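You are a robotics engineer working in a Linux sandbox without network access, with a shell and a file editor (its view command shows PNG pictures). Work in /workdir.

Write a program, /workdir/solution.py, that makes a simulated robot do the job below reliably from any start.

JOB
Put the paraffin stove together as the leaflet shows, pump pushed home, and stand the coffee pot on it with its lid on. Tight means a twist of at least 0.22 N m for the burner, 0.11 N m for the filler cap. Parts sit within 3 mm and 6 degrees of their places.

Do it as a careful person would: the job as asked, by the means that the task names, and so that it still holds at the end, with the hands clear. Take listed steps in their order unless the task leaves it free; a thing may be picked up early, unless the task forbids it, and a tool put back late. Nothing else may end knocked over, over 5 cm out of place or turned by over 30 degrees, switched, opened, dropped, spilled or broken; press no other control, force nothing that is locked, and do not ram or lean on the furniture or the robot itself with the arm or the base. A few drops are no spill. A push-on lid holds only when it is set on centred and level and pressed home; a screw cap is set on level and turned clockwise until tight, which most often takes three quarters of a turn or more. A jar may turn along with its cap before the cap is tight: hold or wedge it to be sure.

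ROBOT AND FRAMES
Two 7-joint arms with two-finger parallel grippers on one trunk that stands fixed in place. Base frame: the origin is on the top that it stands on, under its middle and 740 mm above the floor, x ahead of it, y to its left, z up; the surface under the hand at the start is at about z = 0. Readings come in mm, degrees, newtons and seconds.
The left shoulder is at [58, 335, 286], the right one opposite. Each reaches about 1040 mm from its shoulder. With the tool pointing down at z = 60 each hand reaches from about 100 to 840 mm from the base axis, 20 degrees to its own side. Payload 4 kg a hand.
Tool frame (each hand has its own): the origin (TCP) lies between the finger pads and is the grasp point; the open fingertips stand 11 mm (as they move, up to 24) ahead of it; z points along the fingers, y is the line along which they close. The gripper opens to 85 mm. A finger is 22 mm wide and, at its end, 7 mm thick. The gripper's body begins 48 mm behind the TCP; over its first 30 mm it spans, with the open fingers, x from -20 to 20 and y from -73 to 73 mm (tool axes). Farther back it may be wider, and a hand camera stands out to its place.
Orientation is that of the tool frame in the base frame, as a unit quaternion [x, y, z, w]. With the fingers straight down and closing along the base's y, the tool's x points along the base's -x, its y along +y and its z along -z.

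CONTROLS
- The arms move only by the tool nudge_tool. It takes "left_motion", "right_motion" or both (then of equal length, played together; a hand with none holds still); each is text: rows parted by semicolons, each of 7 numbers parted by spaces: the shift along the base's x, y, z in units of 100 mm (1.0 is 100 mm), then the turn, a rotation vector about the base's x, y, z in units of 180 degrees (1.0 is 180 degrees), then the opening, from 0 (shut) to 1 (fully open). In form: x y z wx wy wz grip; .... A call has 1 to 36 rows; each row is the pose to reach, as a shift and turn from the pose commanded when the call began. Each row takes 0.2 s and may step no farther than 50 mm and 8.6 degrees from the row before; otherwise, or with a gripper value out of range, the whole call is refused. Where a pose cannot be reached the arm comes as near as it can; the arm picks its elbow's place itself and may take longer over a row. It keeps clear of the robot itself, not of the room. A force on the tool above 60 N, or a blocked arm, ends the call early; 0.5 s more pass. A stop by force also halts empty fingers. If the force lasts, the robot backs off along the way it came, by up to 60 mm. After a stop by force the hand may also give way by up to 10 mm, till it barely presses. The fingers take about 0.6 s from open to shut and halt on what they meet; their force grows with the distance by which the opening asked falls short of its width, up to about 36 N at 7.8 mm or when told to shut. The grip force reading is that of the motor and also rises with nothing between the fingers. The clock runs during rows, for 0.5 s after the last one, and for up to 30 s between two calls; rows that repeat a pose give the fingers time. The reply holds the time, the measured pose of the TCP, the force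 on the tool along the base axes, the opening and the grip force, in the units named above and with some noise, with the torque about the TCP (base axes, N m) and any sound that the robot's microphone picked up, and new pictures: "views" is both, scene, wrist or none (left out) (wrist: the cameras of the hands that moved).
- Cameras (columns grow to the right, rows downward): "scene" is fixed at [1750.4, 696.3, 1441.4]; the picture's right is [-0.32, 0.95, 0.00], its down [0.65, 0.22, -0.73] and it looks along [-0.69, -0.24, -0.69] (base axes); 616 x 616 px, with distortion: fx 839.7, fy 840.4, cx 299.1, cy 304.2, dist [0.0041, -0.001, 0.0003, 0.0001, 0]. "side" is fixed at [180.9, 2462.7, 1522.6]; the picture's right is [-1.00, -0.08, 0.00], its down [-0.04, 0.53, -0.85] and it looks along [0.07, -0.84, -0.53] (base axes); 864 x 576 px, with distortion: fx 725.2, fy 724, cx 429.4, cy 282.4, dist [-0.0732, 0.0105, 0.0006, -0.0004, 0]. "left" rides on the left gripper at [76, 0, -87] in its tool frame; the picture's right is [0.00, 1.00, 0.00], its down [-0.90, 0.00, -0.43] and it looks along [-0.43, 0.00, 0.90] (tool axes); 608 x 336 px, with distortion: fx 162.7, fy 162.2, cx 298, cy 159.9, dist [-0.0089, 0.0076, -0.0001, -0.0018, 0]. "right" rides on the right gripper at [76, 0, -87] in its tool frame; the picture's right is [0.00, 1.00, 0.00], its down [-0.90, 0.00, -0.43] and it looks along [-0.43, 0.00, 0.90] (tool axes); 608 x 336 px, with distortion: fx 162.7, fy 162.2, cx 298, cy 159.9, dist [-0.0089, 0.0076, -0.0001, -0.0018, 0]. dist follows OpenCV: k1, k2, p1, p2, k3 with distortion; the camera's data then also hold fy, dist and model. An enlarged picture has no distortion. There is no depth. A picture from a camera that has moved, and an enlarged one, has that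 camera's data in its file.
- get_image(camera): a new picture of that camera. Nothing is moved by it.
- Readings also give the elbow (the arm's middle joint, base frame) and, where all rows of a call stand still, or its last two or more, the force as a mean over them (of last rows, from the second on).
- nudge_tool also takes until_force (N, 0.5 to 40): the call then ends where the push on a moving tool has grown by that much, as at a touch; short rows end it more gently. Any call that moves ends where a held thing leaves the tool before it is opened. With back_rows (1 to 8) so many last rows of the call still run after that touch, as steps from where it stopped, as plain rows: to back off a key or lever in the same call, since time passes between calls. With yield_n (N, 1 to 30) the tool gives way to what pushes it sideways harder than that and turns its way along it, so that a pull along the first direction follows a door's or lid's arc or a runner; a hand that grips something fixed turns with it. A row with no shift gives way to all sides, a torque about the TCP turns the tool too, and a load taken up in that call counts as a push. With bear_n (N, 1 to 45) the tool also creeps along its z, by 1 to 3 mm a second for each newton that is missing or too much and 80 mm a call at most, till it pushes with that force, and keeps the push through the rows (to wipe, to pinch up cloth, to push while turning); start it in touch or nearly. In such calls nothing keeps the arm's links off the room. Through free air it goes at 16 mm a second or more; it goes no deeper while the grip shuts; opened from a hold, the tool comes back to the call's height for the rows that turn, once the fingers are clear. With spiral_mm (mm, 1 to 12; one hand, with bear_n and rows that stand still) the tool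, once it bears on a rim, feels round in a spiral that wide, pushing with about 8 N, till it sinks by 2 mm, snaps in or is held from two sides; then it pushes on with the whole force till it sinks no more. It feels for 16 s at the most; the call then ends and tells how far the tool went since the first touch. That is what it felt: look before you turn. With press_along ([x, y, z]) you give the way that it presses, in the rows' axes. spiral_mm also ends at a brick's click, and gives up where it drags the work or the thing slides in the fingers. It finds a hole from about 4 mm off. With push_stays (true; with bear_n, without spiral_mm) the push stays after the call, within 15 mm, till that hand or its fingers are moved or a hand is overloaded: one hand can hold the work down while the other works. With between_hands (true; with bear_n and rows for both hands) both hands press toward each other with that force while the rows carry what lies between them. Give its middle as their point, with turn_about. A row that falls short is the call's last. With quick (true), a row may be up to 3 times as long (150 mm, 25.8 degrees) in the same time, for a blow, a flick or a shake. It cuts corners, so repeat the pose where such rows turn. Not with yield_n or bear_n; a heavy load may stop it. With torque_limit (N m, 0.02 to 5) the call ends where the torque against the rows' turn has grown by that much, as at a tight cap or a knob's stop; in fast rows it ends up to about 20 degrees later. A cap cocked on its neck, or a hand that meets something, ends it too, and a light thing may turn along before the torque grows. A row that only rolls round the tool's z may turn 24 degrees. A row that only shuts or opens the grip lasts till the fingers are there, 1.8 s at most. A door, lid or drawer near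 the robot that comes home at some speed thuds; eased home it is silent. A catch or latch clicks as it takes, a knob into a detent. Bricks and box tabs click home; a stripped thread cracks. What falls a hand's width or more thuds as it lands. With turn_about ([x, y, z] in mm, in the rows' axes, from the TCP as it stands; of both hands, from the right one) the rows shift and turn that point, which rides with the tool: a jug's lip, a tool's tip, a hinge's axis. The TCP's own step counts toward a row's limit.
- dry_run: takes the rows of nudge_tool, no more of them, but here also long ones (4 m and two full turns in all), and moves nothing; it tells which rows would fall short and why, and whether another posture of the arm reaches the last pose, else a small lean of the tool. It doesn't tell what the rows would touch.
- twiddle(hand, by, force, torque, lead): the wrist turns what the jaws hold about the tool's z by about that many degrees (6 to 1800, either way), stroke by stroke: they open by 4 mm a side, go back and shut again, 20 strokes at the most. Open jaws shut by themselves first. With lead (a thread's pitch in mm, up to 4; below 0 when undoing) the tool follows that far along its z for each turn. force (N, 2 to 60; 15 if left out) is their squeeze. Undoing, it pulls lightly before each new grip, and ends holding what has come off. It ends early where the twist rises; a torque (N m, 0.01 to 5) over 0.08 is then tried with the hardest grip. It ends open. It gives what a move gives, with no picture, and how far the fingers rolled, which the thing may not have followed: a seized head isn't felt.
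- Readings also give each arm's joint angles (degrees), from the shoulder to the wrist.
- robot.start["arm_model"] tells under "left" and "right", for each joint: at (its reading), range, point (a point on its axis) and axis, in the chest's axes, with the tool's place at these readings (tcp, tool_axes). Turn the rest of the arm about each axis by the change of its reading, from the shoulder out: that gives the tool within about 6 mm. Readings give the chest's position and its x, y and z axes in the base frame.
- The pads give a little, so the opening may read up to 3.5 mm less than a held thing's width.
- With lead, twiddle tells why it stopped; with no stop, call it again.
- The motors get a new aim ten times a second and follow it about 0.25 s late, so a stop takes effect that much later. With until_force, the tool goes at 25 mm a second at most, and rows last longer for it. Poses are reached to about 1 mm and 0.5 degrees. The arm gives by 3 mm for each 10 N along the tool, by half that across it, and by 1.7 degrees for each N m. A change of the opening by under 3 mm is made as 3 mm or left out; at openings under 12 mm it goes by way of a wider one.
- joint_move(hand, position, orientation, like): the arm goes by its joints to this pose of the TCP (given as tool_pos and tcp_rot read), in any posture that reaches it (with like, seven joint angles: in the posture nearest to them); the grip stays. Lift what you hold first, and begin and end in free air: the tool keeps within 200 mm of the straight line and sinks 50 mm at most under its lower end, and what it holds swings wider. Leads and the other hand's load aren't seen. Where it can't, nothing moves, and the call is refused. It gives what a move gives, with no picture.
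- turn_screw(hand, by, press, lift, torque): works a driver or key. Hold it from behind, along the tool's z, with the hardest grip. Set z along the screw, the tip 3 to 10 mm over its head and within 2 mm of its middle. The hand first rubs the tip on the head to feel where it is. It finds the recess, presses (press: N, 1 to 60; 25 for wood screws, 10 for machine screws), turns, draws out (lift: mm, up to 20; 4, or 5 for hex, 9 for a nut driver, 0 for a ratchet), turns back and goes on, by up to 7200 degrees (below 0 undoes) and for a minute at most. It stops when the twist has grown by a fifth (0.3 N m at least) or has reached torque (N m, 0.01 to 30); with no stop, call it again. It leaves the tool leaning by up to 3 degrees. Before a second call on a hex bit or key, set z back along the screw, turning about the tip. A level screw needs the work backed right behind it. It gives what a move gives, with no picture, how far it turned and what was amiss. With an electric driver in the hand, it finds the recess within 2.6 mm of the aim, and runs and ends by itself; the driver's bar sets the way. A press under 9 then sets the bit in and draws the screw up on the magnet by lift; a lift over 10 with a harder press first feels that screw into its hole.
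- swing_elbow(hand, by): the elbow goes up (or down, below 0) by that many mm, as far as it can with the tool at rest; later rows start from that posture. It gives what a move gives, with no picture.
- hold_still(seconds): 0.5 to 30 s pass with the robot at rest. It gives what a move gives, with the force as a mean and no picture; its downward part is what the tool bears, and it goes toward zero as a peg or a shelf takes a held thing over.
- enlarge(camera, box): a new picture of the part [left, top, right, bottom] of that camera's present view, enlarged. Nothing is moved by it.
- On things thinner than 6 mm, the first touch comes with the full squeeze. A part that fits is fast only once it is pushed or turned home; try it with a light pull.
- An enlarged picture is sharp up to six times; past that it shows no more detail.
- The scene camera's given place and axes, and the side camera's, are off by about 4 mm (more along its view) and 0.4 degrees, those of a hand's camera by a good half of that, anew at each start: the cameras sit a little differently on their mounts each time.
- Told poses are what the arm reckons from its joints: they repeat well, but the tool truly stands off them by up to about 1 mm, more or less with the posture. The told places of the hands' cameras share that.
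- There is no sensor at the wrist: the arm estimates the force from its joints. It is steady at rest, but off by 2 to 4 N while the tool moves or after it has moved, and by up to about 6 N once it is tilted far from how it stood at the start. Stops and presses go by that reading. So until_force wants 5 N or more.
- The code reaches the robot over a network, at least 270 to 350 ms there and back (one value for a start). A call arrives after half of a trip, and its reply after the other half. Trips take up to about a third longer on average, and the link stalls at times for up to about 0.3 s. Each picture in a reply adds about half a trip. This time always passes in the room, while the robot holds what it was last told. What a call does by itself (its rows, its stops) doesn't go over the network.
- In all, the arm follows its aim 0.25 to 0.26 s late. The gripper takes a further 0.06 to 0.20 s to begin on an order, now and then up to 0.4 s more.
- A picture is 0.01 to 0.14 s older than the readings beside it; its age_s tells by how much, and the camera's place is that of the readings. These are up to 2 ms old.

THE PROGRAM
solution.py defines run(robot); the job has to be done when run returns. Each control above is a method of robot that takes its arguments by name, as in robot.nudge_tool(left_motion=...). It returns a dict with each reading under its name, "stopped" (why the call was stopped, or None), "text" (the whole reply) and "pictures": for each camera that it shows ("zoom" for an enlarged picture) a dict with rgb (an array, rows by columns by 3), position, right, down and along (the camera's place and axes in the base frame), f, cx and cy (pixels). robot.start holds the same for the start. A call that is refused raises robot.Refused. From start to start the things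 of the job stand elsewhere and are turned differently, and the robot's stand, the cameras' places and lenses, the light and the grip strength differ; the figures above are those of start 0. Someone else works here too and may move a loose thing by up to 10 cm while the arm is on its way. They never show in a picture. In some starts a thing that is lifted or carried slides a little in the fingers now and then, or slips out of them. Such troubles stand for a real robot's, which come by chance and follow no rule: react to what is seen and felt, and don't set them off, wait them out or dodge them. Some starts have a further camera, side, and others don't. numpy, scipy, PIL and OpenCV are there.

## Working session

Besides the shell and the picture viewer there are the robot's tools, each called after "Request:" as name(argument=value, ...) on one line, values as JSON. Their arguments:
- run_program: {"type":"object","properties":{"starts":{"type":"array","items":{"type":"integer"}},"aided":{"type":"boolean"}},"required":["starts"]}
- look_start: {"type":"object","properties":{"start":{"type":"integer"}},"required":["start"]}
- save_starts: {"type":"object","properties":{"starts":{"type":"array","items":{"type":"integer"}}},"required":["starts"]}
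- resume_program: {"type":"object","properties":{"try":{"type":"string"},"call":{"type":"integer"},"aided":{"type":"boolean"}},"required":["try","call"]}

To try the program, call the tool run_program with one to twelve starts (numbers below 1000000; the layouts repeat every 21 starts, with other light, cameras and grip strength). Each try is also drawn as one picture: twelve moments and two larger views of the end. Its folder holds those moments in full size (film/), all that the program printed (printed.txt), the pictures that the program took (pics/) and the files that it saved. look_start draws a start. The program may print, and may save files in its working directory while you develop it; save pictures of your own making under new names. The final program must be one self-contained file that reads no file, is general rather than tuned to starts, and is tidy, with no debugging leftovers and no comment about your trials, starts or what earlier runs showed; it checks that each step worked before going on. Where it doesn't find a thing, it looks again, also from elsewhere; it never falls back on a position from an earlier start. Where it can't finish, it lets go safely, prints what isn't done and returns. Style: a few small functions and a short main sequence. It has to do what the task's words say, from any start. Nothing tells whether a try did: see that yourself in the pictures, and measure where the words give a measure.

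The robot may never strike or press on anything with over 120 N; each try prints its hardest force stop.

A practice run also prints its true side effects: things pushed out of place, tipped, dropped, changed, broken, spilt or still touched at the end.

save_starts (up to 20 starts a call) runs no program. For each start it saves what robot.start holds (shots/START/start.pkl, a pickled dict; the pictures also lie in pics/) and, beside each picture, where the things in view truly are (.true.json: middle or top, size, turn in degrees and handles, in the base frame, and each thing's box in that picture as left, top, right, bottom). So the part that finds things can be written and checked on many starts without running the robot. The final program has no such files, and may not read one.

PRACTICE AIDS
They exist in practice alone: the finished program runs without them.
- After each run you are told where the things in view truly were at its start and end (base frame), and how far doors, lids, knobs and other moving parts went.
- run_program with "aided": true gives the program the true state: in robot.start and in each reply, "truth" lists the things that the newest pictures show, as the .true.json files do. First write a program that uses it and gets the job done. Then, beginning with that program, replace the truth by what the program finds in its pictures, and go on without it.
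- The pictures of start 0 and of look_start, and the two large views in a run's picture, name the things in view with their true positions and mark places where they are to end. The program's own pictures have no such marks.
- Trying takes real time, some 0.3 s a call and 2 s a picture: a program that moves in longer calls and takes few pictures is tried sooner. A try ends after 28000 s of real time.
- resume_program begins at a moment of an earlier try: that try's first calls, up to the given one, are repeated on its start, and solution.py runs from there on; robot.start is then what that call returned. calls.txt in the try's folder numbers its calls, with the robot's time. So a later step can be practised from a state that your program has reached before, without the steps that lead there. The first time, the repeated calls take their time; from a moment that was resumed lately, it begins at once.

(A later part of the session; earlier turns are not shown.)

```bash
cd /workdir && cat dev/e10.py; cat tmp/drops.py; echo; cat runs/028_start111/log.txt | cut -c1-200 | grep -v '^#0 T' | head -120
```

```text
# experiment: let parts fall on purpose, to practise the recoveries
ARMED = {}
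_swing, _pick = Hand.swing, pick
def drop(hand):
    thing = hand.held; ARMED.pop(thing.kind)
    log('>>>> DROP', thing.kind, 'from', thing.middle.round())
    hand.held = None; hand.set_grip(min(FULL, hand.opening + 10)); hand.cell.call('hold_still', seconds=1.5); hand.set_grip(0)
    thing.fell(hand.cell.obstacles(thing))
    raise Failed(f'the {thing.kind} was let fall')
def swing(hand, start, goal, splits=3):
    if hand.held and hand.held.kind in ARMED:
        for f in np.linspace(ARMED[hand.held.kind], 0, 4):
            mid = start + f * (goal - start)
            if norm((hand.forward(mid[None])[2][0] - hand.cell.the('tank').pose)[:2, 3]) > 130: break
        if f > 0: _swing(hand, start, mid)
        drop(hand)
    return _swing(hand, start, goal, splits)
Hand.swing = swing
def run(robot):
    robot = begin(robot)
    cell = Cell(robot); rng = np.random.default_rng(int(abs(sum(robot.start['right_tool_pos'])) * 10)); skip = set(); n = 0
    survey(cell)
    persist(cell, make_room, STEPS[0])
    for step in STEPS:
        if step.kind in skip or step.kind in ('spirit cup', 'burner', 'small cap', 'large cap', 'filler cap'): continue
        if n < 4 and rng.uniform() < 0.55:
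            ARMED[step.kind] = rng.uniform(0.3, 1) * (rng.uniform() < 0.75); n += 1
        try:
            persist(cell, assemble, step)
        except Failed as e:
            log('>>>> GIVE UP', step.kind, e)
            clear_hands(cell)
            for h in cell.hands:
                if h.held: h.held = None; h.set_grip(FULL)
            thing = cell.the(step.kind)
            if step.kind == 'pot' or any(t.lost for t in cell.things if t is not thing): break
            if thing.lost: cell.things.remove(thing)
            else: thing.kind += ' left'
            skip |= {'spirit cup': {'burner', 'small cap', 'large cap'}, 'burner': {'small cap', 'large cap'}, 'leg': {'ring', 'pot'}, 'ring': {'pot'}}.get(step.kind, set())
    if 'pot' not in skip:
        h = cell.hands[0]; h.other.park(); views = []; tank = cell.the('tank')
        for _ in range(2):
            if h.go_see(tank.middle + 70 * Z, 330, 55, views, cell.things): views.append(h.zoom(np.vstack([tank.corners, cell.the('pot').corners])))
        T, sc = refine(SHAPES['tank'], tank.pose, among_things(cell, tank, views), STANDING, 3)
        R, sr = refine(SHAPES['ring'], T @ shift(z=176), among_things(cell, tank, views), (3, 3, 1, 0, 0, 0), 4)
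        P, sp = refine(SHAPES['pot'], T @ shift(z=186), views, (3, 3, 1, 0, 0, 2), 4)
        log('>>>> FINAL', (R - T)[:3, 3].round(1), (P - T)[:3, 3].round(1), np.round([sc, sr, sp], 2))
    clear_hands(cell)
    log('cpu', round(time.process_time() - robot.t0))
import sys,re
NM={'pump':'pump plunger','small cap':'small burner cap','large cap':'large burner cap','leg':'stove leg','ring':'pot ring','pot':'copper coffee pot','lid':'coffee pot lid'}
for run in sys.argv[1:]:
    L=open(f'/workdir/runs/{run}/log.txt').read().split('\n'); print('=====',run)
    on=None; out=[]; last=''
    for l in L:
        m=re.match(r'>>>> DROP (.*) from (.*)',l) or re.match(r'!!!! FAILED the (.*) (slipped) out',l)
        if m:
            if out: print(' '.join(out))
            on=m[1]; out=[f'* {on} {re.sub(r"[ .]+"," ",m[2])}:']; nT=0; continue
        if not on: continue
        if l.startswith('#0 T '+NM.get(on,on)) and nT<1 and not (on=='leg' and l.split()[-3] in('99','102')): out.append('T('+' '.join(l.split()[-5:-1])+')'); nT+=1
        elif l.startswith('plan'):
            w=l.split(); s=w[-1] if w[-1] in('None','over') else 'spot'; i=w.index('grasp'); s=f'{w[i-2][0].upper()}{w[i-1]}g{w[i+1]}{"" if s=="None" else s}'
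            if s!=last: out.append(s)
            last=s
        elif l.startswith('meeting'): out.append('M'+l.split()[1])
        elif l.startswith('!!!! FAILED') and 'let fall' not in l and 'neither' not in l: out.append('!'+l[12:].replace('the ',''))
        elif l.startswith('>>>> GIVE'): out.append('GIVEUP '+l[13:60]); print(' '.join(out)); on=None; out=[]
        elif l.startswith('detect'): out.append('d')
        elif l.startswith('######') and not l.endswith(on) or l.startswith('== '+on) and float(l.split('off')[1].split()[0])<2.5: out.append('OK'); print(' '.join(out)); on=None; out=[]
    if out: print(' '.join(out))

#1 t=3.4 joint_move  L p=[463.6, 504.4, 500.2] F=[-0.5, -0.3, -1.0] T=[0.18, -0.1, 0.08] w=85.2 g=0.1 q=[-24, 22, 0, 44, 0, 115, -156] 
#2 t=5.8 joint_move  R p=[375.1, -35.5, 500.4] F=[1.6, -0.5, 0.3] T=[0.19, 0.36, -0.1] w=85.2 g=0.1 q=[42, 20, -1, 46, 0, 114, 137] 
#3 t=13.6 joint_move  R p=[387.3, -329.6, 594.4] F=[0.3, -0.3, 1.5] T=[0.01, 0.3, 0.0] w=85.2 g=0.0 q=[2, -5, 2, 60, 0, 105, 0] 
#4 t=18.6 joint_move  L p=[430.1, 276.1, 497.2] F=[-0.8, -1.3, -0.7] T=[0.17, -0.07, 0.13] w=85.2 g=0.1 q=[9, 11, 1, 59, 0, 110, -78] 
#5 t=23.5 joint_move  L p=[292.1, 134.9, 478.3] F=[0.1, 0.3, -1.6] T=[-0.02, 0.13, 0.2] w=85.2 g=0.1 q=[26, 0, -14, 75, 0, 105, 0] 
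#6 t=None enlarge {'camera': 'left', 'box': [0, 0, 608, 336]} 
#7 t=None enlarge {'camera': 'left', 'box': [119, 0, 314, 108]} 
#8 t=None enlarge {'camera': 'left', 'box': [119, 108, 314, 216]} 
#9 t=None enlarge {'camera': 'left', 'box': [314, 0, 510, 108]} 
#10 t=None enlarge {'camera': 'left', 'box': [314, 108, 510, 216]} 
#11 t=28.4 joint_move  L p=[530.2, 204.1, 559.1] F=[-1.4, -0.8, 0.7] T=[0.24, 0.04, 0.2] w=85.2 g=0.0 q=[13, 15, -3, 45, 1, 100, 0] 
#12 t=None enlarge {'camera': 'left', 'box': [0, 0, 608, 336]} 
#13 t=None enlarge {'camera': 'left', 'box': [149, 0, 298, 82]} 
#14 t=None enlarge {'camera': 'left', 'box': [149, 82, 298, 164]} 
#15 t=None enlarge {'camera': 'left', 'box': [149, 164, 298, 246]} 
#16 t=None enlarge {'camera': 'left', 'box': [298, 0, 447, 82]} 
#17 t=None enlarge {'camera': 'left', 'box': [298, 82, 447, 164]} 
#18 t=None enlarge {'camera': 'left', 'box': [298, 164, 447, 246]} 
#19 t=34.4 joint_move  L p=[386.3, 357.8, 594.3] F=[-0.8, 0.3, 0.5] T=[0.07, 0.01, 0.1] w=85.2 g=0.0 q=[1, -5, 5, 60, 1, 105, -1] 
#20 t=None enlarge {'camera': 'left', 'box': [0, 0, 608, 336]} 
#21 t=None enlarge {'camera': 'left', 'box': [179, 0, 321, 78]} 
#22 t=None enlarge {'camera': 'left', 'box': [179, 78, 321, 156]} 
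#23 t=None enlarge {'camera': 'left', 'box': [179, 156, 321, 235]} 
#24 t=None enlarge {'camera': 'left', 'box': [321, 0, 463, 78]} 
#25 t=None enlarge {'camera': 'left', 'box': [321, 78, 463, 156]} 
#26 t=None enlarge {'camera': 'left', 'box': [321, 156, 463, 235]} 
#27 t=39.7 joint_move  L p=[387.0, 330.3, 594.1] F=[-0.7, 0.2, -0.3] T=[0.14, -0.09, 0.18] w=85.2 g=0.0 q=[3, -5, 3, 60, 0, 105, 0] 
#28 t=42.4 joint_move  R p=[292.0, -134.2, 478.2] F=[-0.2, -1.6, 0.6] T=[0.34, -0.04, 0.21] w=85.2 g=0.1 q=[21, 0, -19, 74, 0, 105, 0] 
#29 t=None enlarge {'camera': 'right', 'box': [0, 0, 608, 336]} 
#30 t=None enlarge {'camera': 'right', 'box': [123, 0, 318, 108]} 
#31 t=None enlarge {'camera': 'right', 'box': [123, 108, 318, 216]} 
#32 t=None enlarge {'camera': 'right', 'box': [318, 0, 514, 108]} 
#33 t=None enlarge {'camera': 'right', 'box': [318, 108, 514, 216]} 
#34 t=47.2 joint_move  R p=[531.1, -204.4, 558.6] F=[-1.2, -0.4, 0.8] T=[-0.1, -0.07, 0.1] w=85.2 g=0.0 q=[13, 15, -3, 44, 1, 100, 0] 
#35 t=None enlarge {'camera': 'right', 'box': [0, 0, 608, 336]} 
#36 t=None enlarge {'camera': 'right', 'box': [152, 0, 301, 82]} 
#37 t=None enlarge {'camera': 'right', 'box': [152, 82, 301, 164]} 
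#38 t=None enlarge {'camera': 'right', 'box': [152, 164, 301, 246]} 
#39 t=None enlarge {'camera': 'right', 'box': [301, 0, 449, 82]} 
#40 t=None enlarge {'camera': 'right', 'box': [301, 82, 449, 164]} 
#41 t=None enlarge {'camera': 'right', 'box': [301, 164, 449, 246]} 
#42 t=53.2 joint_move  R p=[386.4, -357.9, 594.3] F=[-0.2, -0.6, 0.3] T=[0.15, 0.0, 0.11] w=85.2 g=0.1 q=[1, -5, 5, 60, 1, 105, -1] 
#43 t=None enlarge {'camera': 'right', 'box': [0, 0, 608, 336]} 
#44 t=None enlarge {'camera': 'right', 'box': [150, 0, 292, 78]} 
#45 t=None enlarge {'camera': 'right', 'box': [150, 78, 292, 157]} 
#46 t=None enlarge {'camera': 'right', 'box': [150, 157, 292, 235]} 
#47 t=None enlarge {'camera': 'right', 'box': [292, 0, 434, 78]} 
#48 t=None enlarge {'camera': 'right', 'box': [292, 78, 434, 157]} 
#49 t=None enlarge {'camera': 'right', 'box': [292, 157, 434, 235]} 
   votes [1.42 1.38 0.49 0.39]
   votes [0.99 0.52 0.52 0.46]
table [411.2  175.64  -0.  ] ypr [45.02 -0.    0.  ] leaflet [ 503.44 -200.44   -0.03] ypr [-137.32    0.     -0.  ] wall [  0.71  -0.71 616.73]
detect tank
   votes [1.54 1.15 0.87 0.  ]
detect pot
   votes [1.56 0.5  0.   0.  ]
detect ring
   votes [1.33 0.   0.   0.  ]
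detect leg stand
   votes [1.38 0.03 0.03 0.01]
#50 t=89.0 joint_move  R p=[375.4, -246.0, 594.3] F=[0.3, -0.8, 0.7] T=[0.17, -0.1, 0.16] w=85.2 g=0.0 q=[9, -5, -4, 60, -1, 105, 1] 
#51 t=92.3 joint_move  L p=[437.5, 87.7, 244.2] F=[-0.6, -1.3, 0.9] T=[0.21, -0.04, 0.02] w=85.2 g=0.0 q=[44, 34, -1, 76, 18, 88, 42] 
#52 t=None enlarge {'camera': 'left', 'box': [200, 48, 399, 158]} 
#53 t=97.4 joint_move  L p=[495.7, 163.3, 244.6] F=[-0.8, -1.0, -1.2] T=[0.25, 0.06, 0.03] w=85.2 g=0.1 q=[13, 40, 0, 64, -12, 97, -28] 
#54 t=None enlarge {'camera': 'left', 'box': [195, 48, 394, 158]} 
#55 t=100.6 joint_move  L p=[463.9, 176.3, 251.0] F=[-1.9, -0.3, -0.4] T=[0.08, -0.14, 0.35] w=85.2 g=0.0 q=[7, 25, 1, 90, -21, 76, -56] 
#56 t=103.1 joint_move  L p=[422.5, 206.8, 244.1] F=[-1.4, 0.3, 0.0] T=[0.13, -0.02, 0.22] w=85.2 g=0.0 q=[2, 9, 4, 115, -31, 54, -86] 
#57 t=None enlarge {'camera': 'left', 'box': [184, 32, 401, 152]} 
#58 t=110.3 joint_move  L p=[422.8, 181.6, 240.6] F=[-0.8, -0.6, 0.2] T=[0.09, -0.05, 0.1] w=85.2 g=0.0 q=[13, 13, -1, 106, -13, 58, 25] 
#59 t=116.8 joint_move  L p=[446.4, 150.5, 253.3] F=[-1.4, 0.3, -1.3] T=[-0.05, -0.11, 0.08] w=85.2 g=0.2 q=[24, 17, -4, 97, 5, 63, 135] 
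#60 t=None enlarge {'camera': 'left', 'box': [190, 36, 412, 159]} 
   fits [0.31 0.19 0.18 0.32 0.18 0.19 0.18 0.18 0.18]
   mount [ 0.25 -0.06 -2.58] ypr [-0.24 -0.53  0.09] tank [432.57 144.88  -0.  ] ypr [143.14  -0.    -0.  ] 0.32 10
#61 t=128.9 joint_move  L p=[457.7, 459.4, 432.1] F=[-1.6, 0.2, 0.1] T=[-0.01, -0.23, 0.0] w=85.2 g=0.0 q=[-17, 6, -1, 79, 2, 84, 68] 
#62 t=133.3 joint_move  L p=[222.5, 613.4, 594.5] F=[0.4, -0.1, -0.7] T=[0.11, 0.07, 0.01] w=85.2 g=0.0 q=[-53, -5, 6, 60, 1, 105, -1] 
#63 t=136.4 joint_move  R p=[471.3, -54.4, 445.3] F=[-0.3, -0.7, 1.4] T=[0.0, -0.1, 0.02] w=85.2 g=0.0 q=[38, 20, -4, 57, 13, 95, 38] 
#64 t=139.3 joint_move  R p=[382.4, 174.5, 243.1] F=[-0.1, -1.3, 1.2] T=[0.2, 0.13, 0.13] w=85.2 g=0.2 q=[70, 45, 1, 56, 24, 84, 77] 
#65 t=None enlarge {'camera': 'right', 'box': [190, 36, 408, 157]} 
#66 t=148.6 joint_move  R p=[477.3, 100.2, 243.5] F=[-1.4, -0.1, -1.0] T=[-0.1, 0.0, 0.02] w=85.2 g=0.0 q=[34, 46, 1, 54, -25, 86, -75] 
#67 t=None enlarge {'camera': 'right', 'box': [188, 30, 410, 153]} 
#68 t=153.0 joint_move  R p=[418.2, 84.9, 243.4] F=[-0.2, 0.0, 0.1] T=[0.15, 0.02, 0.03] w=85.2 g=0.0 q=[43, 22, 2, 97, -22, 42, -132] 
#69 t=None enlarge {'camera': 'right', 'box': [197, 47, 397, 158]} 
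#70 t=157.8 joint_move  R p=[421.9, 128.8, 245.9] F=[-0.4, -0.3, 0.1] T=[0.05, 0.03, 0.03] w=85.2 g=0.1 q=[47, 35, 1, 71, -11, 68, -69] 
#71 t=162.0 joint_move  R p=[429.4, 137.1, 252.7] F=[0.0, -0.3, -0.2] T=[-0.08, 0.15, 0.02] w=85.2 g=0.1 q=[51, 47, -2, 45, 1, 93, -7] 
#72 t=None enlarge {'camera': 'right', 'box': [196, 53, 402, 166]} 
   fits [0.23 0.52 0.46 0.52 0.64 0.64 0.46 0.64 0.64]
   mount [ 1.35 -1.4   2.78] ypr [-0.2   0.26 -0.38] tank [430.26 141.59  -0.  ] ypr [143.14  -0.    -0.  ] 0.64 9
#73 t=170.7 joint_move  R p=[472.5, -59.9, 461.1] F=[-0.5, 0.1, 1.6] T=[0.13, 0.0, 0.02] w=85.2 g=0.1 q=[32, 21, -1, 52, 0, 99, -3] 
#74 t=172.8 joint_move  R p=[375.9, -246.4, 594.5] F=[-0.7, -1.8, 2.0] T=[0.22, 0.23, 0.18] w=85.2 g=0.1 q=[13, -5, -1, 60, -1, 105, 1] 
#75 t=175.9 joint_move  L p=[447.5, 446.8, 451.0] F=[0.6, 0.4, -1.2] T=[0.09, 0.13, 0.12] w=85.2 g=0.1 q=[-19, 6, -1, 74, -1, 91, -34] 
#76 t=178.5 joint_move  L p=[438.8, 149.0, 292.4] F=[-0.5, 0.6, 0.5] T=[-0.07, -0.12, 0.08] w=85.2 g=0.1 q=[21, 18, -2, 88, -4, 76, -67] 
#77 t=None enlarge {'camera': 'left', 'box': [201, 56, 401, 166]} 
#78 t=185.5 joint_move  L p=[437.5, 64.7, 277.3] F=[-1.0, -0.8, -0.6] T=[0.22, -0.08, 0.01] w=85.2 g=0.0 q=[45, 35, -2, 68, 18, 96, 42] 
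#79 t=None enlarge {'camera': 'left', 'box': [204, 51, 399, 159]} 
   located tank 0.40 [431.88 138.22  -0.  ] ypr [143.2  -0.   -0. ] moved [-3.54 11.38  0.  ] ypr [ 0.03  0.   -0.  ] [0.19 0.33 0.4  0.28]
#80 t=189.4 joint_move  L p=[436.9, 149.7, 292.4] F=[-0.2, 0.5, -0.8] T=[-0.02, 0.05, 0.1] w=85.2 g=0.0 q=[27, 19, 0, 86, 3, 79, 32] 
#81 t=None enlarge {'camera': 'left', 'box': [201, 46, 409, 161]} 
#82 t=193.0 joint_move  L p=[319.0, 120.5, 259.3] F=[0.5, -0.4, 1.8] T=[0.25, 0.35, 0.08] w=85.2 g=0.0 q=[64, 3, -8, 125, 43, 58, 68] 
#83 t=None enlarge {'camera': 'left', 'box': [190, 33, 401, 149]} 
   located tank 0.33 [433.61 139.69  -0.  ] ypr [23.12  0.   -0.  ] moved [ 9.92 -1.13  0.  ] ypr [119.99   0.01  -0.  ] [0.11 0.32 0.31 0.33]
#84 t=197.2 joint_move  L p=[432.3, 146.6, 292.4] F=[-0.5, -0.8, -1.6] T=[0.11, -0.02, 0.04] w=85.2 g=0.0 q=[30, 16, 0, 91, 5, 73, 89] 
#85 t=None enlarge {'camera': 'left', 'box': [193, 56, 393, 167]} 
#86 t=205.1 joint_move  L p=[506.5, 189.3, 277.4] F=[-1.2, 0.0, -0.8] T=[-0.13, -0.1, 0.14] w=85.2 g=0.1 q=[8, 38, 2, 64, -16, 99, -36] 
#87 t=None enlarge {'camera': 'left', 'box': [195, 42, 405, 158]} 
   located tank 0.39 [431.79 145.62  -0.  ] ypr [143.06  -0.     0.  ] moved [-5.24 -1.9   0.  ] ypr [119.85   0.     0.01] [0.18 0.39 0.34 0.35]
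#88 t=208.9 joint_move  L p=[372.2, -25.2, 270.1] F=[-0.9, -0.4, -0.2] T=[0.15, -0.1, -0.01] w=85.2 g=0.1 q=[42, 31, 1, 73, -11, 86, -63] 
#89 t=211.4 joint_move  L p=[143.0, -141.0, 269.8] F=[0.7, -0.5, -0.3] T=[0.22, 0.15, 0.13] w=85.2 g=0.2 q=[76, 25, -2, 82, -4, 73, -91] 
#90 t=None enlarge {'camera': 'left', 'box': [218, 66, 379, 155]} 
#91 t=221.0 joint_move  L p=[111.1, -148.3, 266.6] F=[-0.3, 1.3, -0.8] T=[-0.1, -0.03, 0.05] w=85.2 g=0.0 q=[92, 28, 0, 79, 15, 78, 68] 
#92 t=None enlarge {'camera': 'left', 'box': [220, 63, 391, 157]} 
   located pot 0.28 [ 147.51 -141.77   -0.02] ypr [-60.76   0.     0.  ] moved [3.27 0.25 0.  ] ypr [ 0.4  0.  -0. ] [0.28 0.28 0.27 0.18]
#93 t=223.8 joint_move  L p=[150.9, -138.5, 269.3] F=[-1.1, -2.0, 1.1] T=[0.2, -0.09, 0.08] w=85.2 g=0.0 q=[82, 26, 0, 80, 4, 76, 67] 
#94 t=None enlarge {'camera': 'left', 'box': [216, 67, 377, 156]} 
#95 t=231.6 joint_move  L p=[222.9, -139.8, 256.1] F=[0.2, -0.7, -1.6] T=[-0.01, 0.19, 0.12] w=85.2 g=0.0 q=[58, 37, 0, 69, -21, 88, -55] 
#96 t=None enlarge {'camera': 'left', 'box': [221, 60, 397, 158]} 
   located pot 0.30 [ 148.5  -142.43   -0.02] ypr [-60.8  -0.   -0. ] moved [-2.86  1.55  0.  ] ypr [-179.56   -0.01   -0.  ] [0.22 0.18 0.3  0.23]
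#97 t=235.7 joint_move  L p=[508.7, 119.1, 230.7] F=[-0.3, -0.6, 0.1] T=[0.2, -0.01, 0.08] w=85.2 g=0.0 q=[20, 35, 1, 73, -10, 82, -17] 
#98 t=238.7 joint_move  L p=[532.2, 505.1, 218.4] F=[0.1, -0.6, -1.0] T=[0.18, 0.0, -0.02] w=85.2 g=0.0 q=[-20, 34, 0, 76, 2, 75, 19] 
#99 t=None enlarge {'camera': 'left', 'box': [196, 50, 402, 164]} 
#100 t=242.5 joint_move  L p=[510.6, 406.4, 192.4] F=[-0.1, -1.4, 0.1] T=[0.36, -0.07, 0.09] w=85.2 g=0.1 q=[13, 26, -1, 107, 45, 55, 62] 
```

```bash
cd /workdir && cat dev/devrun.py dev/dbg.py dev/rv.py dev/lg.sh tmp/w.py; grep -h FINAL runs/028_*/log.txt
```

```text
# ---- development only
LOG = None
def log(*a):
    print(*a, file=LOG, flush=True)
LAX = False
class Counted:
    def __init__(self, robot):
        self.robot, self.n, self.start, self.Refused, self.t0 = robot, 0, robot.start, robot.Refused, time.process_time()
        self.seen = {}
    def __getattr__(self, name):
        def call(**a):
            self.n += 1
            try: r = getattr(self.robot, name)(**a)
            except self.Refused as e:
                log(f'#{self.n} {name} REFUSED {e}'); raise
            sides = [s for s in ('left', 'right') if f'{s}_motion' in a or a.get('hand') == s]
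            opts = {k: v for k, v in a.items() if k not in ('left_motion', 'right_motion', 'position', 'orientation', 'like', 'hand')}
            extra = [l for l in r.get('text', '').split('\n') if l and not l.startswith(('time:', 'left_', 'right_', 'chest ', 'head pan', 'hardest press', 'stops so far', 'left joints allow', 'right joints allow', 'truth'))]
            if name == 'enlarge': extra = []
            if name == 'dry_run': sides, extra = [], extra[:2]
            log(f'#{self.n} t={r.get("time")} {name} {opts or ""}', *[f'{s[0].upper()} p={r[s + "_tool_pos"]} F={r[s + "_contact_force"]} T={r[s + "_ft_torque"]} w={r[s + "_opening"]} g={r[s + "_finger_force"]}' + (f' q={np.round(r[s + "_joint angles"]).astype(int).tolist()}' if name == 'joint_move' else '') for s in sides], ' | '.join(extra)[:420])
            for t in r.get('truth') or []:
                key = t['name'] if t['name'] != 'stove leg' else None; v = (*t['centre'], t['tilt'], t['yaw'] if 'tank' in t['name'] or 'coffee pot' == t['name'][-10:] or not key else 0)
                if v not in self.seen.get(key, [])[-(1 if key else 9):]:
                    self.seen.setdefault(key, []).append(v); log('#0 T', t['name'], *(int(x) for x in v))
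            return r
        return call
def at(t, dx=0, z=0, dyaw=0): return shift(t['centre'][0], t['centre'][1], z) @ turn(Z, t['yaw'] + dyaw) @ shift(dx)
def truth_poses(T):
    W = {}
    for t in T:
        n = t['name']
        simple = {'spirit cup': 'spirit cup', 'small burner cap': 'small cap', 'large burner cap': 'large cap', 'filler cap': 'filler cap', 'burner peg': 'peg', 'pot ring': 'ring', 'coffee pot lid': 'lid', 'copper coffee pot': 'pot', 'stove leaflet': 'leaflet'}
        if n in simple: W[simple[n]] = at(t)
        elif n == 'stove tank': W['tank'] = at(t, 2.5)
        elif n == 'pump plunger': W['pump'] = at(t, -48, 20, -90) @ turn(Y, 90); W['pump rest'] = at(t, 0, 0, -90)
        elif n == 'burner': W['burner'] = frame(t['centre']) @ turn(Y, t['tilt']) @ shift(z=-29)
        elif n == 'leg stand': W['leg stand'] = at(t, 0, 0, -90)
    if 'leg stand' not in W:
        L = [t for t in T if t['name'] == 'stove leg']; t = dict(L[0], centre=np.mean([l['centre'] for l in L], 0)); W['leg stand'] = at(t, 6)
    return W
def layout_of(start):
    A = pickle.load(open('/workdir/tmp/allth.pkl', 'rb'))
    k = min(A, key=lambda k: sum(norm(np.subtract(t['centre'], A[k][t['name']]['centre'])) if t['name'] in A[k] else 100 for t in start['truth'] if t['name'] != 'stove leg'))
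    return k, list(A[k].values())
def truth_world(cell, T):
    W = truth_poses(T)
    cell.things = [Thing(k, p) for k, p in W.items()] + [Thing('leg', W['leg stand'] @ p) for p in LEG_PLACES]
    if 'peg' in W:
        P = W['peg']; cell.wall = np.r_[P[:2, 1], P[:2, 1] @ P[:2, 3] + 575]
def save(cell, name):
    robot = cell.robot; cell.robot = None; pics = cell.reading.pop('pictures', None)
    pickle.dump(cell, open(f'ck_{name}_{robot.n}.pkl', 'wb')); cell.robot = robot
    log(f'==== checkpoint {name} call {robot.n} cpu {time.process_time() - robot.t0:.0f}')
def restore(robot, pattern):
    f = sorted(glob.glob('/workdir/runs/' + pattern))[-1]
    cell = pickle.load(open(f, 'rb')); cell.robot = robot; robot.n = int(f.split('_')[-1][:-4]); cell.reading.update(robot.start)
    for h in cell.hands:
        if not hasattr(h, 'aim'): h.aim = h.pose
    return cell
def begin(robot):
    global LOG
    import __main__
    for c in (Cell, Hand, Arm, Thing, Shape, View):
        c.__module__ = '__main__'; setattr(__main__, c.__name__, c)
    LOG = open('log.txt', 'w')
    return Counted(robot)
SHOT = [0]
def keep(name, views, items):
    SHOT[0] += 1
    with open('fits.pkl', 'ab') as f:
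        pickle.dump(dict(n=SHOT[0], kind=name, pose=items[0][1], pieces=len(items[0][0].pieces), views=[dict(told=v.told, mount=v.mount.copy(), f=v.f, centre=v.centre, blockers=[(s.pieces, p) for s, p in v.blockers if len(s.pieces) < 12]) for v in views]), f)
    sheet([overlay(v, items) for v in views], f'fit{SHOT[0]:03d}_{name.replace(" ", "_")}.jpg')
import json,pickle,glob,os,sys,time
from PIL import Image
import warnings; warnings.filterwarnings('ignore',message='Gimbal')
np.set_printoptions(precision=2,suppress=True,linewidth=200)
def loadpic(p):
    d=json.load(open(p+'.json')); d={k:(np.array(v) if isinstance(v,list) else v) for k,v in d.items()}; d['rgb']=np.array(Image.open(p+'.png').convert('RGB')); return d
def overlay(view,items,k=1.0,crop=False):
    im=cv2.resize(np.ascontiguousarray(view.rgb[:,:,::-1]),None,fx=k,fy=k,interpolation=cv2.INTER_CUBIC)
    allp=[]
    for shape,pose in items:
        t=Trace(shape,pose,view,1)
        if not len(t.local): continue
        m=t.residuals(pose,0.4)[1]; allp.append(t.pixels)
        for p,mm in zip(t.pixels,m):
            cv2.circle(im,tuple(np.int32(((p+.5)*k-.5)*16)),10,(0,255,0) if mm>.4 else (255,0,255),-1,cv2.LINE_AA,4)
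    if crop and allp:
        p=np.vstack(allp)*k; a=np.maximum(p.min(0)-20,0).astype(int); b=(p.max(0)+20).astype(int); im=im[a[1]:b[1],a[0]:b[0]]
    return np.ascontiguousarray(im[::-1,::-1])
def sheet(ims,out,width=1900):
    rows=[[]];w=0
    for im in ims:
        if w+im.shape[1]>width and rows[-1]: rows.append([]);w=0
        rows[-1].append(im);w+=im.shape[1]
    W=max(sum(i.shape[1] for i in r) for r in rows)
    M=np.zeros((sum(max(i.shape[0] for i in r) for r in rows),W,3),np.uint8);y=0
    for r in rows:
        x=0
        for i in r: M[y:y+i.shape[0],x:x+i.shape[1]]=i;x+=i.shape[1]
        y+=max(i.shape[0] for i in r)
    cv2.imwrite(out,M)
def show(T):
    return f"{T[:3,3].round(2)} ypr {Rot.from_matrix(T[:3,:3]).as_euler('ZYX',degrees=True).round(2)}"
def fitshape(make,par,free,pose,views,spread,mount=None,iters=4,reach=2.0,sd=2.0):
    from scipy.spatial import cKDTree
    par=dict(par)
    for it in range(iters):
        s=make(**par); pose,sc=refine(s,pose,views,spread,reach if it==0 else 1.0,mount)
        disp=[]
        for k in free:
            q=dict(par);q[k]+=0.02; s2=make(**q); d,i=cKDTree(s2.points).query(s.points); D=(s2.points[i]-s.points)/0.02; D[d>0.08]=0; disp.append(D)
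        tree=cKDTree(s.points)
        n=len(free); sp=np.r_[spread,np.multiply([3,3,3,.3,.3,.3],mount is not None)]*np.tile([1,1,1]+[np.pi/180]*3,2)+1e-7
        H=np.diag(np.r_[1/sp**2,np.full(n,1/sd**2)]);b=np.zeros(12+n)
        sig=max(0.25,0.9*0.65**it)
        for v in views:
            t=Trace(s,pose,v,2.5)
            if not len(t.local): continue
            gap,m=t.residuals(pose,sig); Jp,Jc=t.slopes(pose); idx=tree.query(t.local)[1]
            J=np.c_[Jp,Jc,np.array([(Jp[:,:3]*D[idx]).sum(1) for D in disp]).T]
            w=t.weight*m/(m+.2)/(3*t.scale*.3)**2
            H+=J.T@(J*w[:,None]);b+=J.T@(w*gap)
        st=np.linalg.solve(H,b); pose=twisted(pose,st[:6])
        if mount is not None: mount[:]=twisted(mount,st[6:12])
        for k,d in zip(free,st[12:]): par[k]+=d
    sdv=np.sqrt(np.diag(np.linalg.inv(H)))[12:]
    print('score',round(sc,3),show(pose)); print(' '.join(f'{k}={par[k]:.2f}({e:.2f})' for k,e in zip(free,sdv)))
    return par,pose
# loads the fits of a run with their pictures: F = load_fits('024_start49'); F[n] = (kind, pose, views)
exec(open('/workdir/dev/sv.py').read())
def load_fits(run, want=None):
    d=f'/workdir/runs/{run}/'; index={}
    for j in glob.glob(d+'pics/*zoom*.json'):
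        c=json.load(open(j)); index[tuple(np.round(np.r_[c['position'],c['along'][:2],c['f'],c['cx'],c['cy']],1))]=j[:-5]
    keys=np.array(list(index)); names=list(index.values()); F={}
    with open(d+'fits.pkl','rb') as f:
        while True:
            try: e=pickle.load(f)
            except EOFError: break
            if want and not want(e): continue
            views=[]
            for v in e['views']:
                k=np.r_[v['told'][:3,3],v['told'][:2,2],v['f'],v['centre']]; dist=np.abs(keys-k).max(1); c=np.flatnonzero(dist<dist.min()+1e-6)
                w=View(loadpic(names[c[0]]),v['mount'].copy()); w.blockers=[(Shape(p,step=50),T) for p,T in v['blockers']]; w.name=names[c[0]]; views.append(w)
            F[e['n']]=(e['kind'],e['pose'],views)
    return F
# lg.sh run [pattern to drop]
grep -v "^#[0-9]" /workdir/runs/$1/log.txt | grep -v "${2:-zzzz}" | sed -E 's/ypr//g; s/ moved \[[^]]*\] *\[[^]]*\]//; s/([0-9]\.[0-9])[0-9]([] ].*\[)/\1\2/g; s/  */ /g; s/\[ /[/g; s/ \]/]/g; s/ located / /' | cut -c1-${W:-110}
import sys
exec(open('/workdir/dev/lib.py').read())
run,pt=sys.argv[1],np.array(sys.argv[2].split(','),float); lo,hi=int(sys.argv[3]),int(sys.argv[4])
ims=[]
for f in sorted(glob.glob(f'/workdir/runs/{run}/pics/*_zoom.json')):
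    n=int(os.path.basename(f).split('_')[0])
    if not lo<=n<=hi: continue
    v=View(loadpic(f[:-5]),np.eye(4)); p=v.project(pt[None])[0]; d=apply(inv(v.pose),pt)[2]
    if v.within(p,0) and d>0:
        r=int(90*v.f/d); M=np.float32([[1,0,r-p[0]],[0,1,r-p[1]]]); im=cv2.resize(cv2.warpAffine(v.rgb[:,:,::-1],M,(2*r,2*r)),(260,260),interpolation=cv2.INTER_CUBIC)
        cv2.putText(im,f'{n} {v.f/d:.2f}',(3,14),0,.5,(0,255,255)); ims.append(im)
sheet(ims,'/workdir/tmp/m.png',1600)
>>>> FINAL [  1.    0.4 176.7] [ -0.8  -1.1 187. ] [0.38 0.72 0.47]
>>>> FINAL [  1.2  -1.5 176.9] [  0.8  -2.  187. ] [0.48 0.72 0.51]
>>>> FINAL [  1.1   1.4 176.5] [  1.2   0.1 187.1] [0.47 0.69 0.45]
>>>> FINAL [  0.9  -0.1 177.1] [ -0.5   0.3 187.5] [0.46 0.72 0.52]
```

```bash
cd /workdir && grep -h -A1 "^   fits" runs/02[5-8]_*/log.txt | grep -v '^--' | sed -E 's/ypr//g; s/tank \[[^]]*\] *\[[^]]*\]//; s/  */ /g' | paste - - | awk '{print}' | cut -c1-140 | sort -t']' -k4 | head -80; ls runs/028_start111/fit00[12]*; cat dev/sv.py
```

```text
 fits [0.31 0.19 0.18 0.32 0.18 0.19 0.18 0.18 0.18]	 mount [ 0.25 -0.06 -2.58] [-0.24 -0.53 0.09] 0.32 10
 fits [0.25 0.33 0.28 0.46 0.46 0.46 0.46 0.46 0.46]	 mount [ 0.81 1.66 -0.22] [ 0.09 -0.14 -0.17] 0.46 10
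 fits [0.43 0.51 0.51 0.51 0.51 0.51 0.43 0.51 0.51]	 mount [ 0.09 -0.89 -0.35] [ 0.01 0.14 -0.02] 0.51 6
 fits [0.52 0.47 0.23 0.52 0.52 0.37 0.52 0.52 0.27]	 mount [-0.89 -0. -3.16] [ 0.14 -0.02 -0.26] 0.52 11
 fits [0.35 0.52 0.52 0.38 0.52 0.52 0.35 0.52 0.51]	 mount [-0.37 1.77 -4.62] [0.13 0.34 0.05] 0.52 12
 fits [0.21 0.43 0.5 0.37 0.53 0.53 0.36 0.53 0.53]	 mount [ 3.54 2.08 -2.59] [-0.38 0.04 0.14] 0.53 7
 fits [0.22 0.53 0.53 0.4 0.53 0.53 0.28 0.53 0.53]	 mount [ 1.25 -0.17 -2.23] [ 0.18 0.03 -0.09] 0.53 8
 fits [0.31 0.53 0.44 0.3 0.54 0.48 0.31 0.37 0.32]	 mount [0.97 0.3 0.19] [-0.07 0.13 0.11] 0.54 10
 fits [0.54 0.36 0.23 0.54 0.54 0.25 0.54 0.53 0.22]	 mount [-0.34 0.69 0.48] [-0.19 -0.15 0.14] 0.54 11
 fits [0.54 0.54 0.54 0.54 0.54 0.44 0.19 0.33 0.28]	 mount [-0.56 -0.01 -2.79] [-0.09 0.02 0.31] 0.54 11
 fits [0.49 0.54 0.38 0.54 0.54 0.46 0.54 0.54 0.26]	 mount [ 2.65 -0.14 -1.35] [ 0.02 -0.29 -0.09] 0.54 7
 fits [0.54 0.54 0.54 0.54 0.54 0.54 0.54 0.54 0.54]	 mount [-1.45 -0.92 0.35] [-0.01 0.14 -0.08] 0.54 9
 fits [0.29 0.33 0.31 0.36 0.55 0.48 0.55 0.55 0.55]	 mount [1.1 1.18 0.26] [-0.08 0.06 -0.36] 0.55 10
 fits [0.16 0.21 0.16 0.39 0.45 0.45 0.45 0.55 0.55]	 mount [0.93 1.68 3.9 ] [-0.1 0.1 -0.26] 0.55 6
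 fits [0.18 0.33 0.43 0.55 0.55 0.55 0.55 0.55 0.55]	 mount [ 1.32 1.19 -1.18] [-0.04 0.11 -0.25] 0.55 8
 fits [0.26 0.31 0.23 0.56 0.56 0.56 0.37 0.56 0.56]	 mount [ 2.35 -0.72 1.99] [-0.27 -0.05 -0.39] 0.56 10
 fits [0.16 0.24 0.17 0.25 0.57 0.55 0.47 0.57 0.57]	 mount [0.57 2.04 5.25] [-0.02 0.16 -0.12] 0.57 10
 fits [0.2 0.29 0.38 0.44 0.57 0.57 0.43 0.57 0.57]	 mount [-0.47 2.86 -1.34] [-0.08 0.41 -0.09] 0.57 10
 fits [0.38 0.57 0.35 0.57 0.57 0.57 0.57 0.57 0.57]	 mount [-0.94 -0.12 5.56] [ 0.15 -0.01 -0.01] 0.57 10
 fits [0.46 0.57 0.57 0.57 0.57 0.57 0.57 0.57 0.57]	 mount [-0.35 0.89 -0.21] [ 0.09 0.09 -0.11] 0.57 7
 fits [0.57 0.57 0.49 0.57 0.57 0.57 0.57 0.57 0.57]	 mount [ 1.94 -1.15 1.99] [ 0.01 -0.2 -0.13] 0.57 7
 fits [0.57 0.57 0.21 0.57 0.57 0.22 0.35 0.57 0.22]	 mount [-2.53 -0.67 -0.01] [-0.03 0.16 -0.05] 0.57 8
 fits [0.34 0.54 0.34 0.35 0.57 0.37 0.26 0.41 0.25]	 mount [-0.18 1.58 1. ] [-0.05 0.14 0.05] 0.57 9
 fits [0.57 0.57 0.57 0.57 0.57 0.57 0.31 0.31 0.23]	 mount [-0.9 -3.42 -2.41] [ 0.11 0.04 -0.18] 0.57 9
 fits [0.38 0.58 0.58 0.31 0.58 0.58 0.17 0.26 0.27]	 mount [ 3.36 0.29 -4.44] [-0.03 0.06 0.29] 0.58 11
 fits [0.45 0.58 0.58 0.58 0.58 0.58 0.47 0.58 0.51]	 mount [0.49 1.44 1.93] [-0.15 -0.02 0.31] 0.58 11
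 fits [0.58 0.58 0.58 0.58 0.58 0.58 0.53 0.58 0.58]	 mount [-1.11 -1.36 -1.4 ] [ 0.14 0.06 -0.21] 0.58 11
 fits [0.58 0.38 0.18 0.58 0.58 0.25 0.58 0.58 0.2 ]	 mount [-2.7 -0.25 -5.59] [ 0.03 -0.06 -0.34] 0.58 7
 fits [0.58 0.58 0.58 0.58 0.58 0.58 0.28 0.32 0.2 ]	 mount [-1.42 0.09 -1.46] [ 0.16 -0.02 0.27] 0.58 7
 fits [0.58 0.58 0.58 0.58 0.58 0.58 0.28 0.58 0.24]	 mount [-0.85 -3.13 3.48] [ 0.03 0.03 -0.02] 0.58 7
 fits [0.2 0.45 0.43 0.3 0.58 0.58 0.43 0.58 0.58]	 mount [ 1.62 -0.3 -2. ] [ 0.01 0.18 -0.4 ] 0.58 9
 fits [0.59 0.59 0.59 0.59 0.59 0.59 0.26 0.34 0.27]	 mount [ 0.11 -1.32 2.16] [-0.31 -0.06 0.32] 0.59 7
 fits [0.51 0.59 0.59 0.59 0.59 0.59 0.23 0.46 0.37]	 mount [-1.25 -2.08 -4.07] [-0.04 0.4 -0.15] 0.59 8
 fits [0.37 0.59 0.35 0.43 0.59 0.59 0.39 0.59 0.59]	 mount [2.17 0.08 0.55] [-0.13 0.04 -0.05] 0.59 9
 fits [0.38 0.38 0.31 0.5 0.59 0.27 0.4 0.28 0.24]	 mount [-1.33 -0.93 1.01] [ 0.04 0.13 -0.14] 0.59 9
 fits [0.59 0.59 0.39 0.59 0.59 0.59 0.59 0.59 0.59]	 mount [-0.32 -0.18 3.6 ] [ 0.09 0. -0.1 ] 0.59 9
 fits [0.6 0.6 0.51 0.6 0.6 0.6 0.6 0.6 0.38]	 mount [ 0.16 0.79 -3.27] [ 0.04 -0.2 0.12] 0.6 10
 fits [0.43 0.6 0.33 0.6 0.6 0.6 0.6 0.6 0.6 ]	 mount [0.59 1.43 3.17] [ 0.15 -0.18 0.15] 0.6 11
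 fits [0.54 0.6 0.6 0.54 0.6 0.6 0.25 0.6 0.6 ]	 mount [-1. -2.74 0.73] [ 0. 0.3 -0.12] 0.6 7
 fits [0.6 0.6 0.6 0.6 0.6 0.6 0.23 0.49 0.6 ]	 mount [ 1.06 -4.44 3. ] [-0.16 0.15 -0.27] 0.6 7
 fits [0.34 0.59 0.6 0.59 0.59 0.59 0.59 0.59 0.59]	 mount [-1.16 -0.49 0.97] [-0.22 0.16 -0.11] 0.6 8
 fits [0.46 0.6 0.57 0.6 0.6 0.6 0.6 0.6 0.6 ]	 mount [-0.51 -0.56 -3.8 ] [-0.11 0.15 -0.18] 0.6 9
 fits [0.6 0.6 0.6 0.6 0.6 0.6 0.6 0.6 0.6]	 mount [-0.32 -1.96 -1.06] [-0.07 0. -0.27] 0.6 9
 fits [0.36 0.39 0.31 0.61 0.61 0.45 0.61 0.61 0.41]	 mount [-0.96 1.53 2.2 ] [-0.02 0.03 -0.32] 0.61 10
 fits [0.61 0.61 0.61 0.61 0.61 0.61 0.61 0.61 0.61]	 mount [ 0.41 1.62 -1.04] [ 0.07 -0.2 0.11] 0.61 11
 fits [0.61 0.61 0.2 0.61 0.61 0.24 0.61 0.61 0.2 ]	 mount [-2.6 -0.89 -5.34] [ 0.05 -0.09 -0.39] 0.61 8
 fits [0.31 0.61 0.41 0.37 0.61 0.61 0.32 0.4 0.39]	 mount [ 1.17 -0.7 -0.55] [-0.12 0.07 0.08] 0.61 9
 fits [0.38 0.39 0.33 0.44 0.61 0.48 0.61 0.61 0.61]	 mount [-0.55 0.89 1.86] [-0.14 -0.15 -0.28] 0.61 9
 fits [0.61 0.61 0.61 0.61 0.61 0.61 0.61 0.61 0.32]	 mount [-1.51 -1.78 -1.45] [-0.31 -0. -0.11] 0.61 9
 fits [0.62 0.62 0.52 0.62 0.62 0.62 0.62 0.62 0.62]	 mount [-0.43 1.61 -1.31] [ 0.04 -0.04 -0. ] 0.62 10
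 fits [0.42 0.39 0.36 0.62 0.62 0.37 0.62 0.62 0.35]	 mount [ 0.41 2.18 -2.17] [-0.08 -0.43 -0.07] 0.62 8
 fits [0.41 0.62 0.62 0.62 0.62 0.62 0.62 0.62 0.62]	 mount [ 1.82 -1.59 4.37] [-0.07 -0.01 -0.1 ] 0.62 9
 fits [0.44 0.62 0.62 0.36 0.62 0.62 0.2 0.62 0.62]	 mount [ 1.7 -0.31 -0.13] [0.32 0.14 0.04] 0.62 9
 fits [0.62 0.61 0.6 0.61 0.62 0.61 0.61 0.61 0.38]	 mount [-2.67 -0.96 -2.02] [ 0.31 0.04 -0.24] 0.62 9
 fits [0.62 0.62 0.41 0.62 0.62 0.62 0.62 0.62 0.56]	 mount [-3.77 -0.87 0.02] [ 0.3 0.13 -0.27] 0.62 9
 fits [0.62 0.62 0.62 0.62 0.62 0.62 0.29 0.62 0.35]	 mount [ 0.13 -1.95 -5.56] [ 0.15 0.11 -0.12] 0.62 9
 fits [0.5 0.63 0.63 0.63 0.63 0.63 0.46 0.63 0.63]	 mount [ 2.23 -1.67 -3.71] [-0.04 -0.25 -0.32] 0.63 10
 fits [0.63 0.63 0.62 0.63 0.63 0.63 0.63 0.63 0.44]	 mount [-0.69 1.71 -1.37] [-0.21 -0.12 0.05] 0.63 10
 fits [0.63 0.63 0.63 0.63 0.63 0.63 0.63 0.63 0.63]	 mount [1.93 2.44 0.94] [-0.2 -0.14 0.23] 0.63 10
 fits [0.63 0.63 0.63 0.63 0.63 0.63 0.63 0.63 0.63]	 mount [ 0.63 -0.52 1.95] [0. 0.12 0.06] 0.63 12
 fits [0.63 0.63 0.63 0.63 0.63 0.63 0.34 0.63 0.63]	 mount [ 2.66 -2.52 -0.04] [-0.08 -0.17 -0.26] 0.63 7
 fits [0.63 0.63 0.63 0.63 0.63 0.63 0.63 0.63 0.63]	 mount [-0.03 0.53 0.11] [ 0.05 -0.05 -0.05] 0.63 7
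 fits [0.33 0.63 0.63 0.53 0.63 0.63 0.53 0.63 0.63]	 mount [ 0.05 -0.69 0.25] [ 0.19 0.08 -0.28] 0.63 8
 fits [0.46 0.38 0.31 0.63 0.63 0.63 0.63 0.63 0.63]	 mount [-0.98 -0.86 5.97] [ 0.22 -0.03 -0.1 ] 0.63 8
 fits [0.63 0.63 0.63 0.63 0.63 0.63 0.63 0.63 0.63]	 mount [-1.07 -1.96 -0.91] [ 0.18 0.17 -0.21] 0.63 9
 fits [0.51 0.64 0.64 0.26 0.64 0.64 0.17 0.26 0.29]	 mount [ 0.15 -1.65 -3.92] [-0.15 0.44 0.12] 0.64 8
 fits [0.23 0.52 0.46 0.52 0.64 0.64 0.46 0.64 0.64]	 mount [ 1.35 -1.4 2.78] [-0.2 0.26 -0.38] 0.64 9
 fits [0.49 0.48 0.26 0.64 0.64 0.49 0.64 0.64 0.64]	 mount [-0.64 -0. -3.09] [-0.14 0.04 -0.33] 0.64 9
 fits [0.26 0.65 0.65 0.37 0.65 0.65 0.28 0.65 0.65]	 mount [ 2.22 0.55 -3.13] [-0.09 0.27 0.08] 0.65 10
 fits [0.2 0.27 0.25 0.62 0.65 0.65 0.59 0.65 0.65]	 mount [1.69 0.19 1.95] [-0.13 0.07 -0.15] 0.65 7
 fits [0.51 0.65 0.65 0.65 0.65 0.65 0.65 0.65 0.65]	 mount [-1.41 1.5 -2.22] [-0.1 0.33 -0.08] 0.65 8
 fits [0.65 0.65 0.65 0.65 0.65 0.65 0.65 0.65 0.65]	 mount [-1.9 0.01 0.82] [ 0.01 0.08 -0.02] 0.65 8
 fits [0.66 0.66 0.2 0.66 0.66 0.57 0.66 0.66 0.35]	 mount [-1.99 0.73 0.88] [ 0.04 -0.17 -0.04] 0.66 7
 fits [0.29 0.39 0.47 0.66 0.66 0.66 0.66 0.66 0.66]	 mount [-0.52 -0.32 5.17] [-0.06 -0.07 -0.07] 0.66 9
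runs/028_start111/fit001_cal.jpg
runs/028_start111/fit002_cal.jpg
exec(open('/workdir/dev/lib.py').read())
A=pickle.load(open('/workdir/tmp/allth.pkl','rb'))
def load_survey(k,run='023'):
    out=pickle.load(open(f'/workdir/runs/{run}_start{k}/survey.pkl','rb'))
    for _,views in out:
        for v in views:
            if 'lab' not in View.__dict__: v.lab=cv2.GaussianBlur(cv2.cvtColor(np.float32(v.rgb)/255,cv2.COLOR_RGB2Lab),(0,0),0.7)
    return out
```

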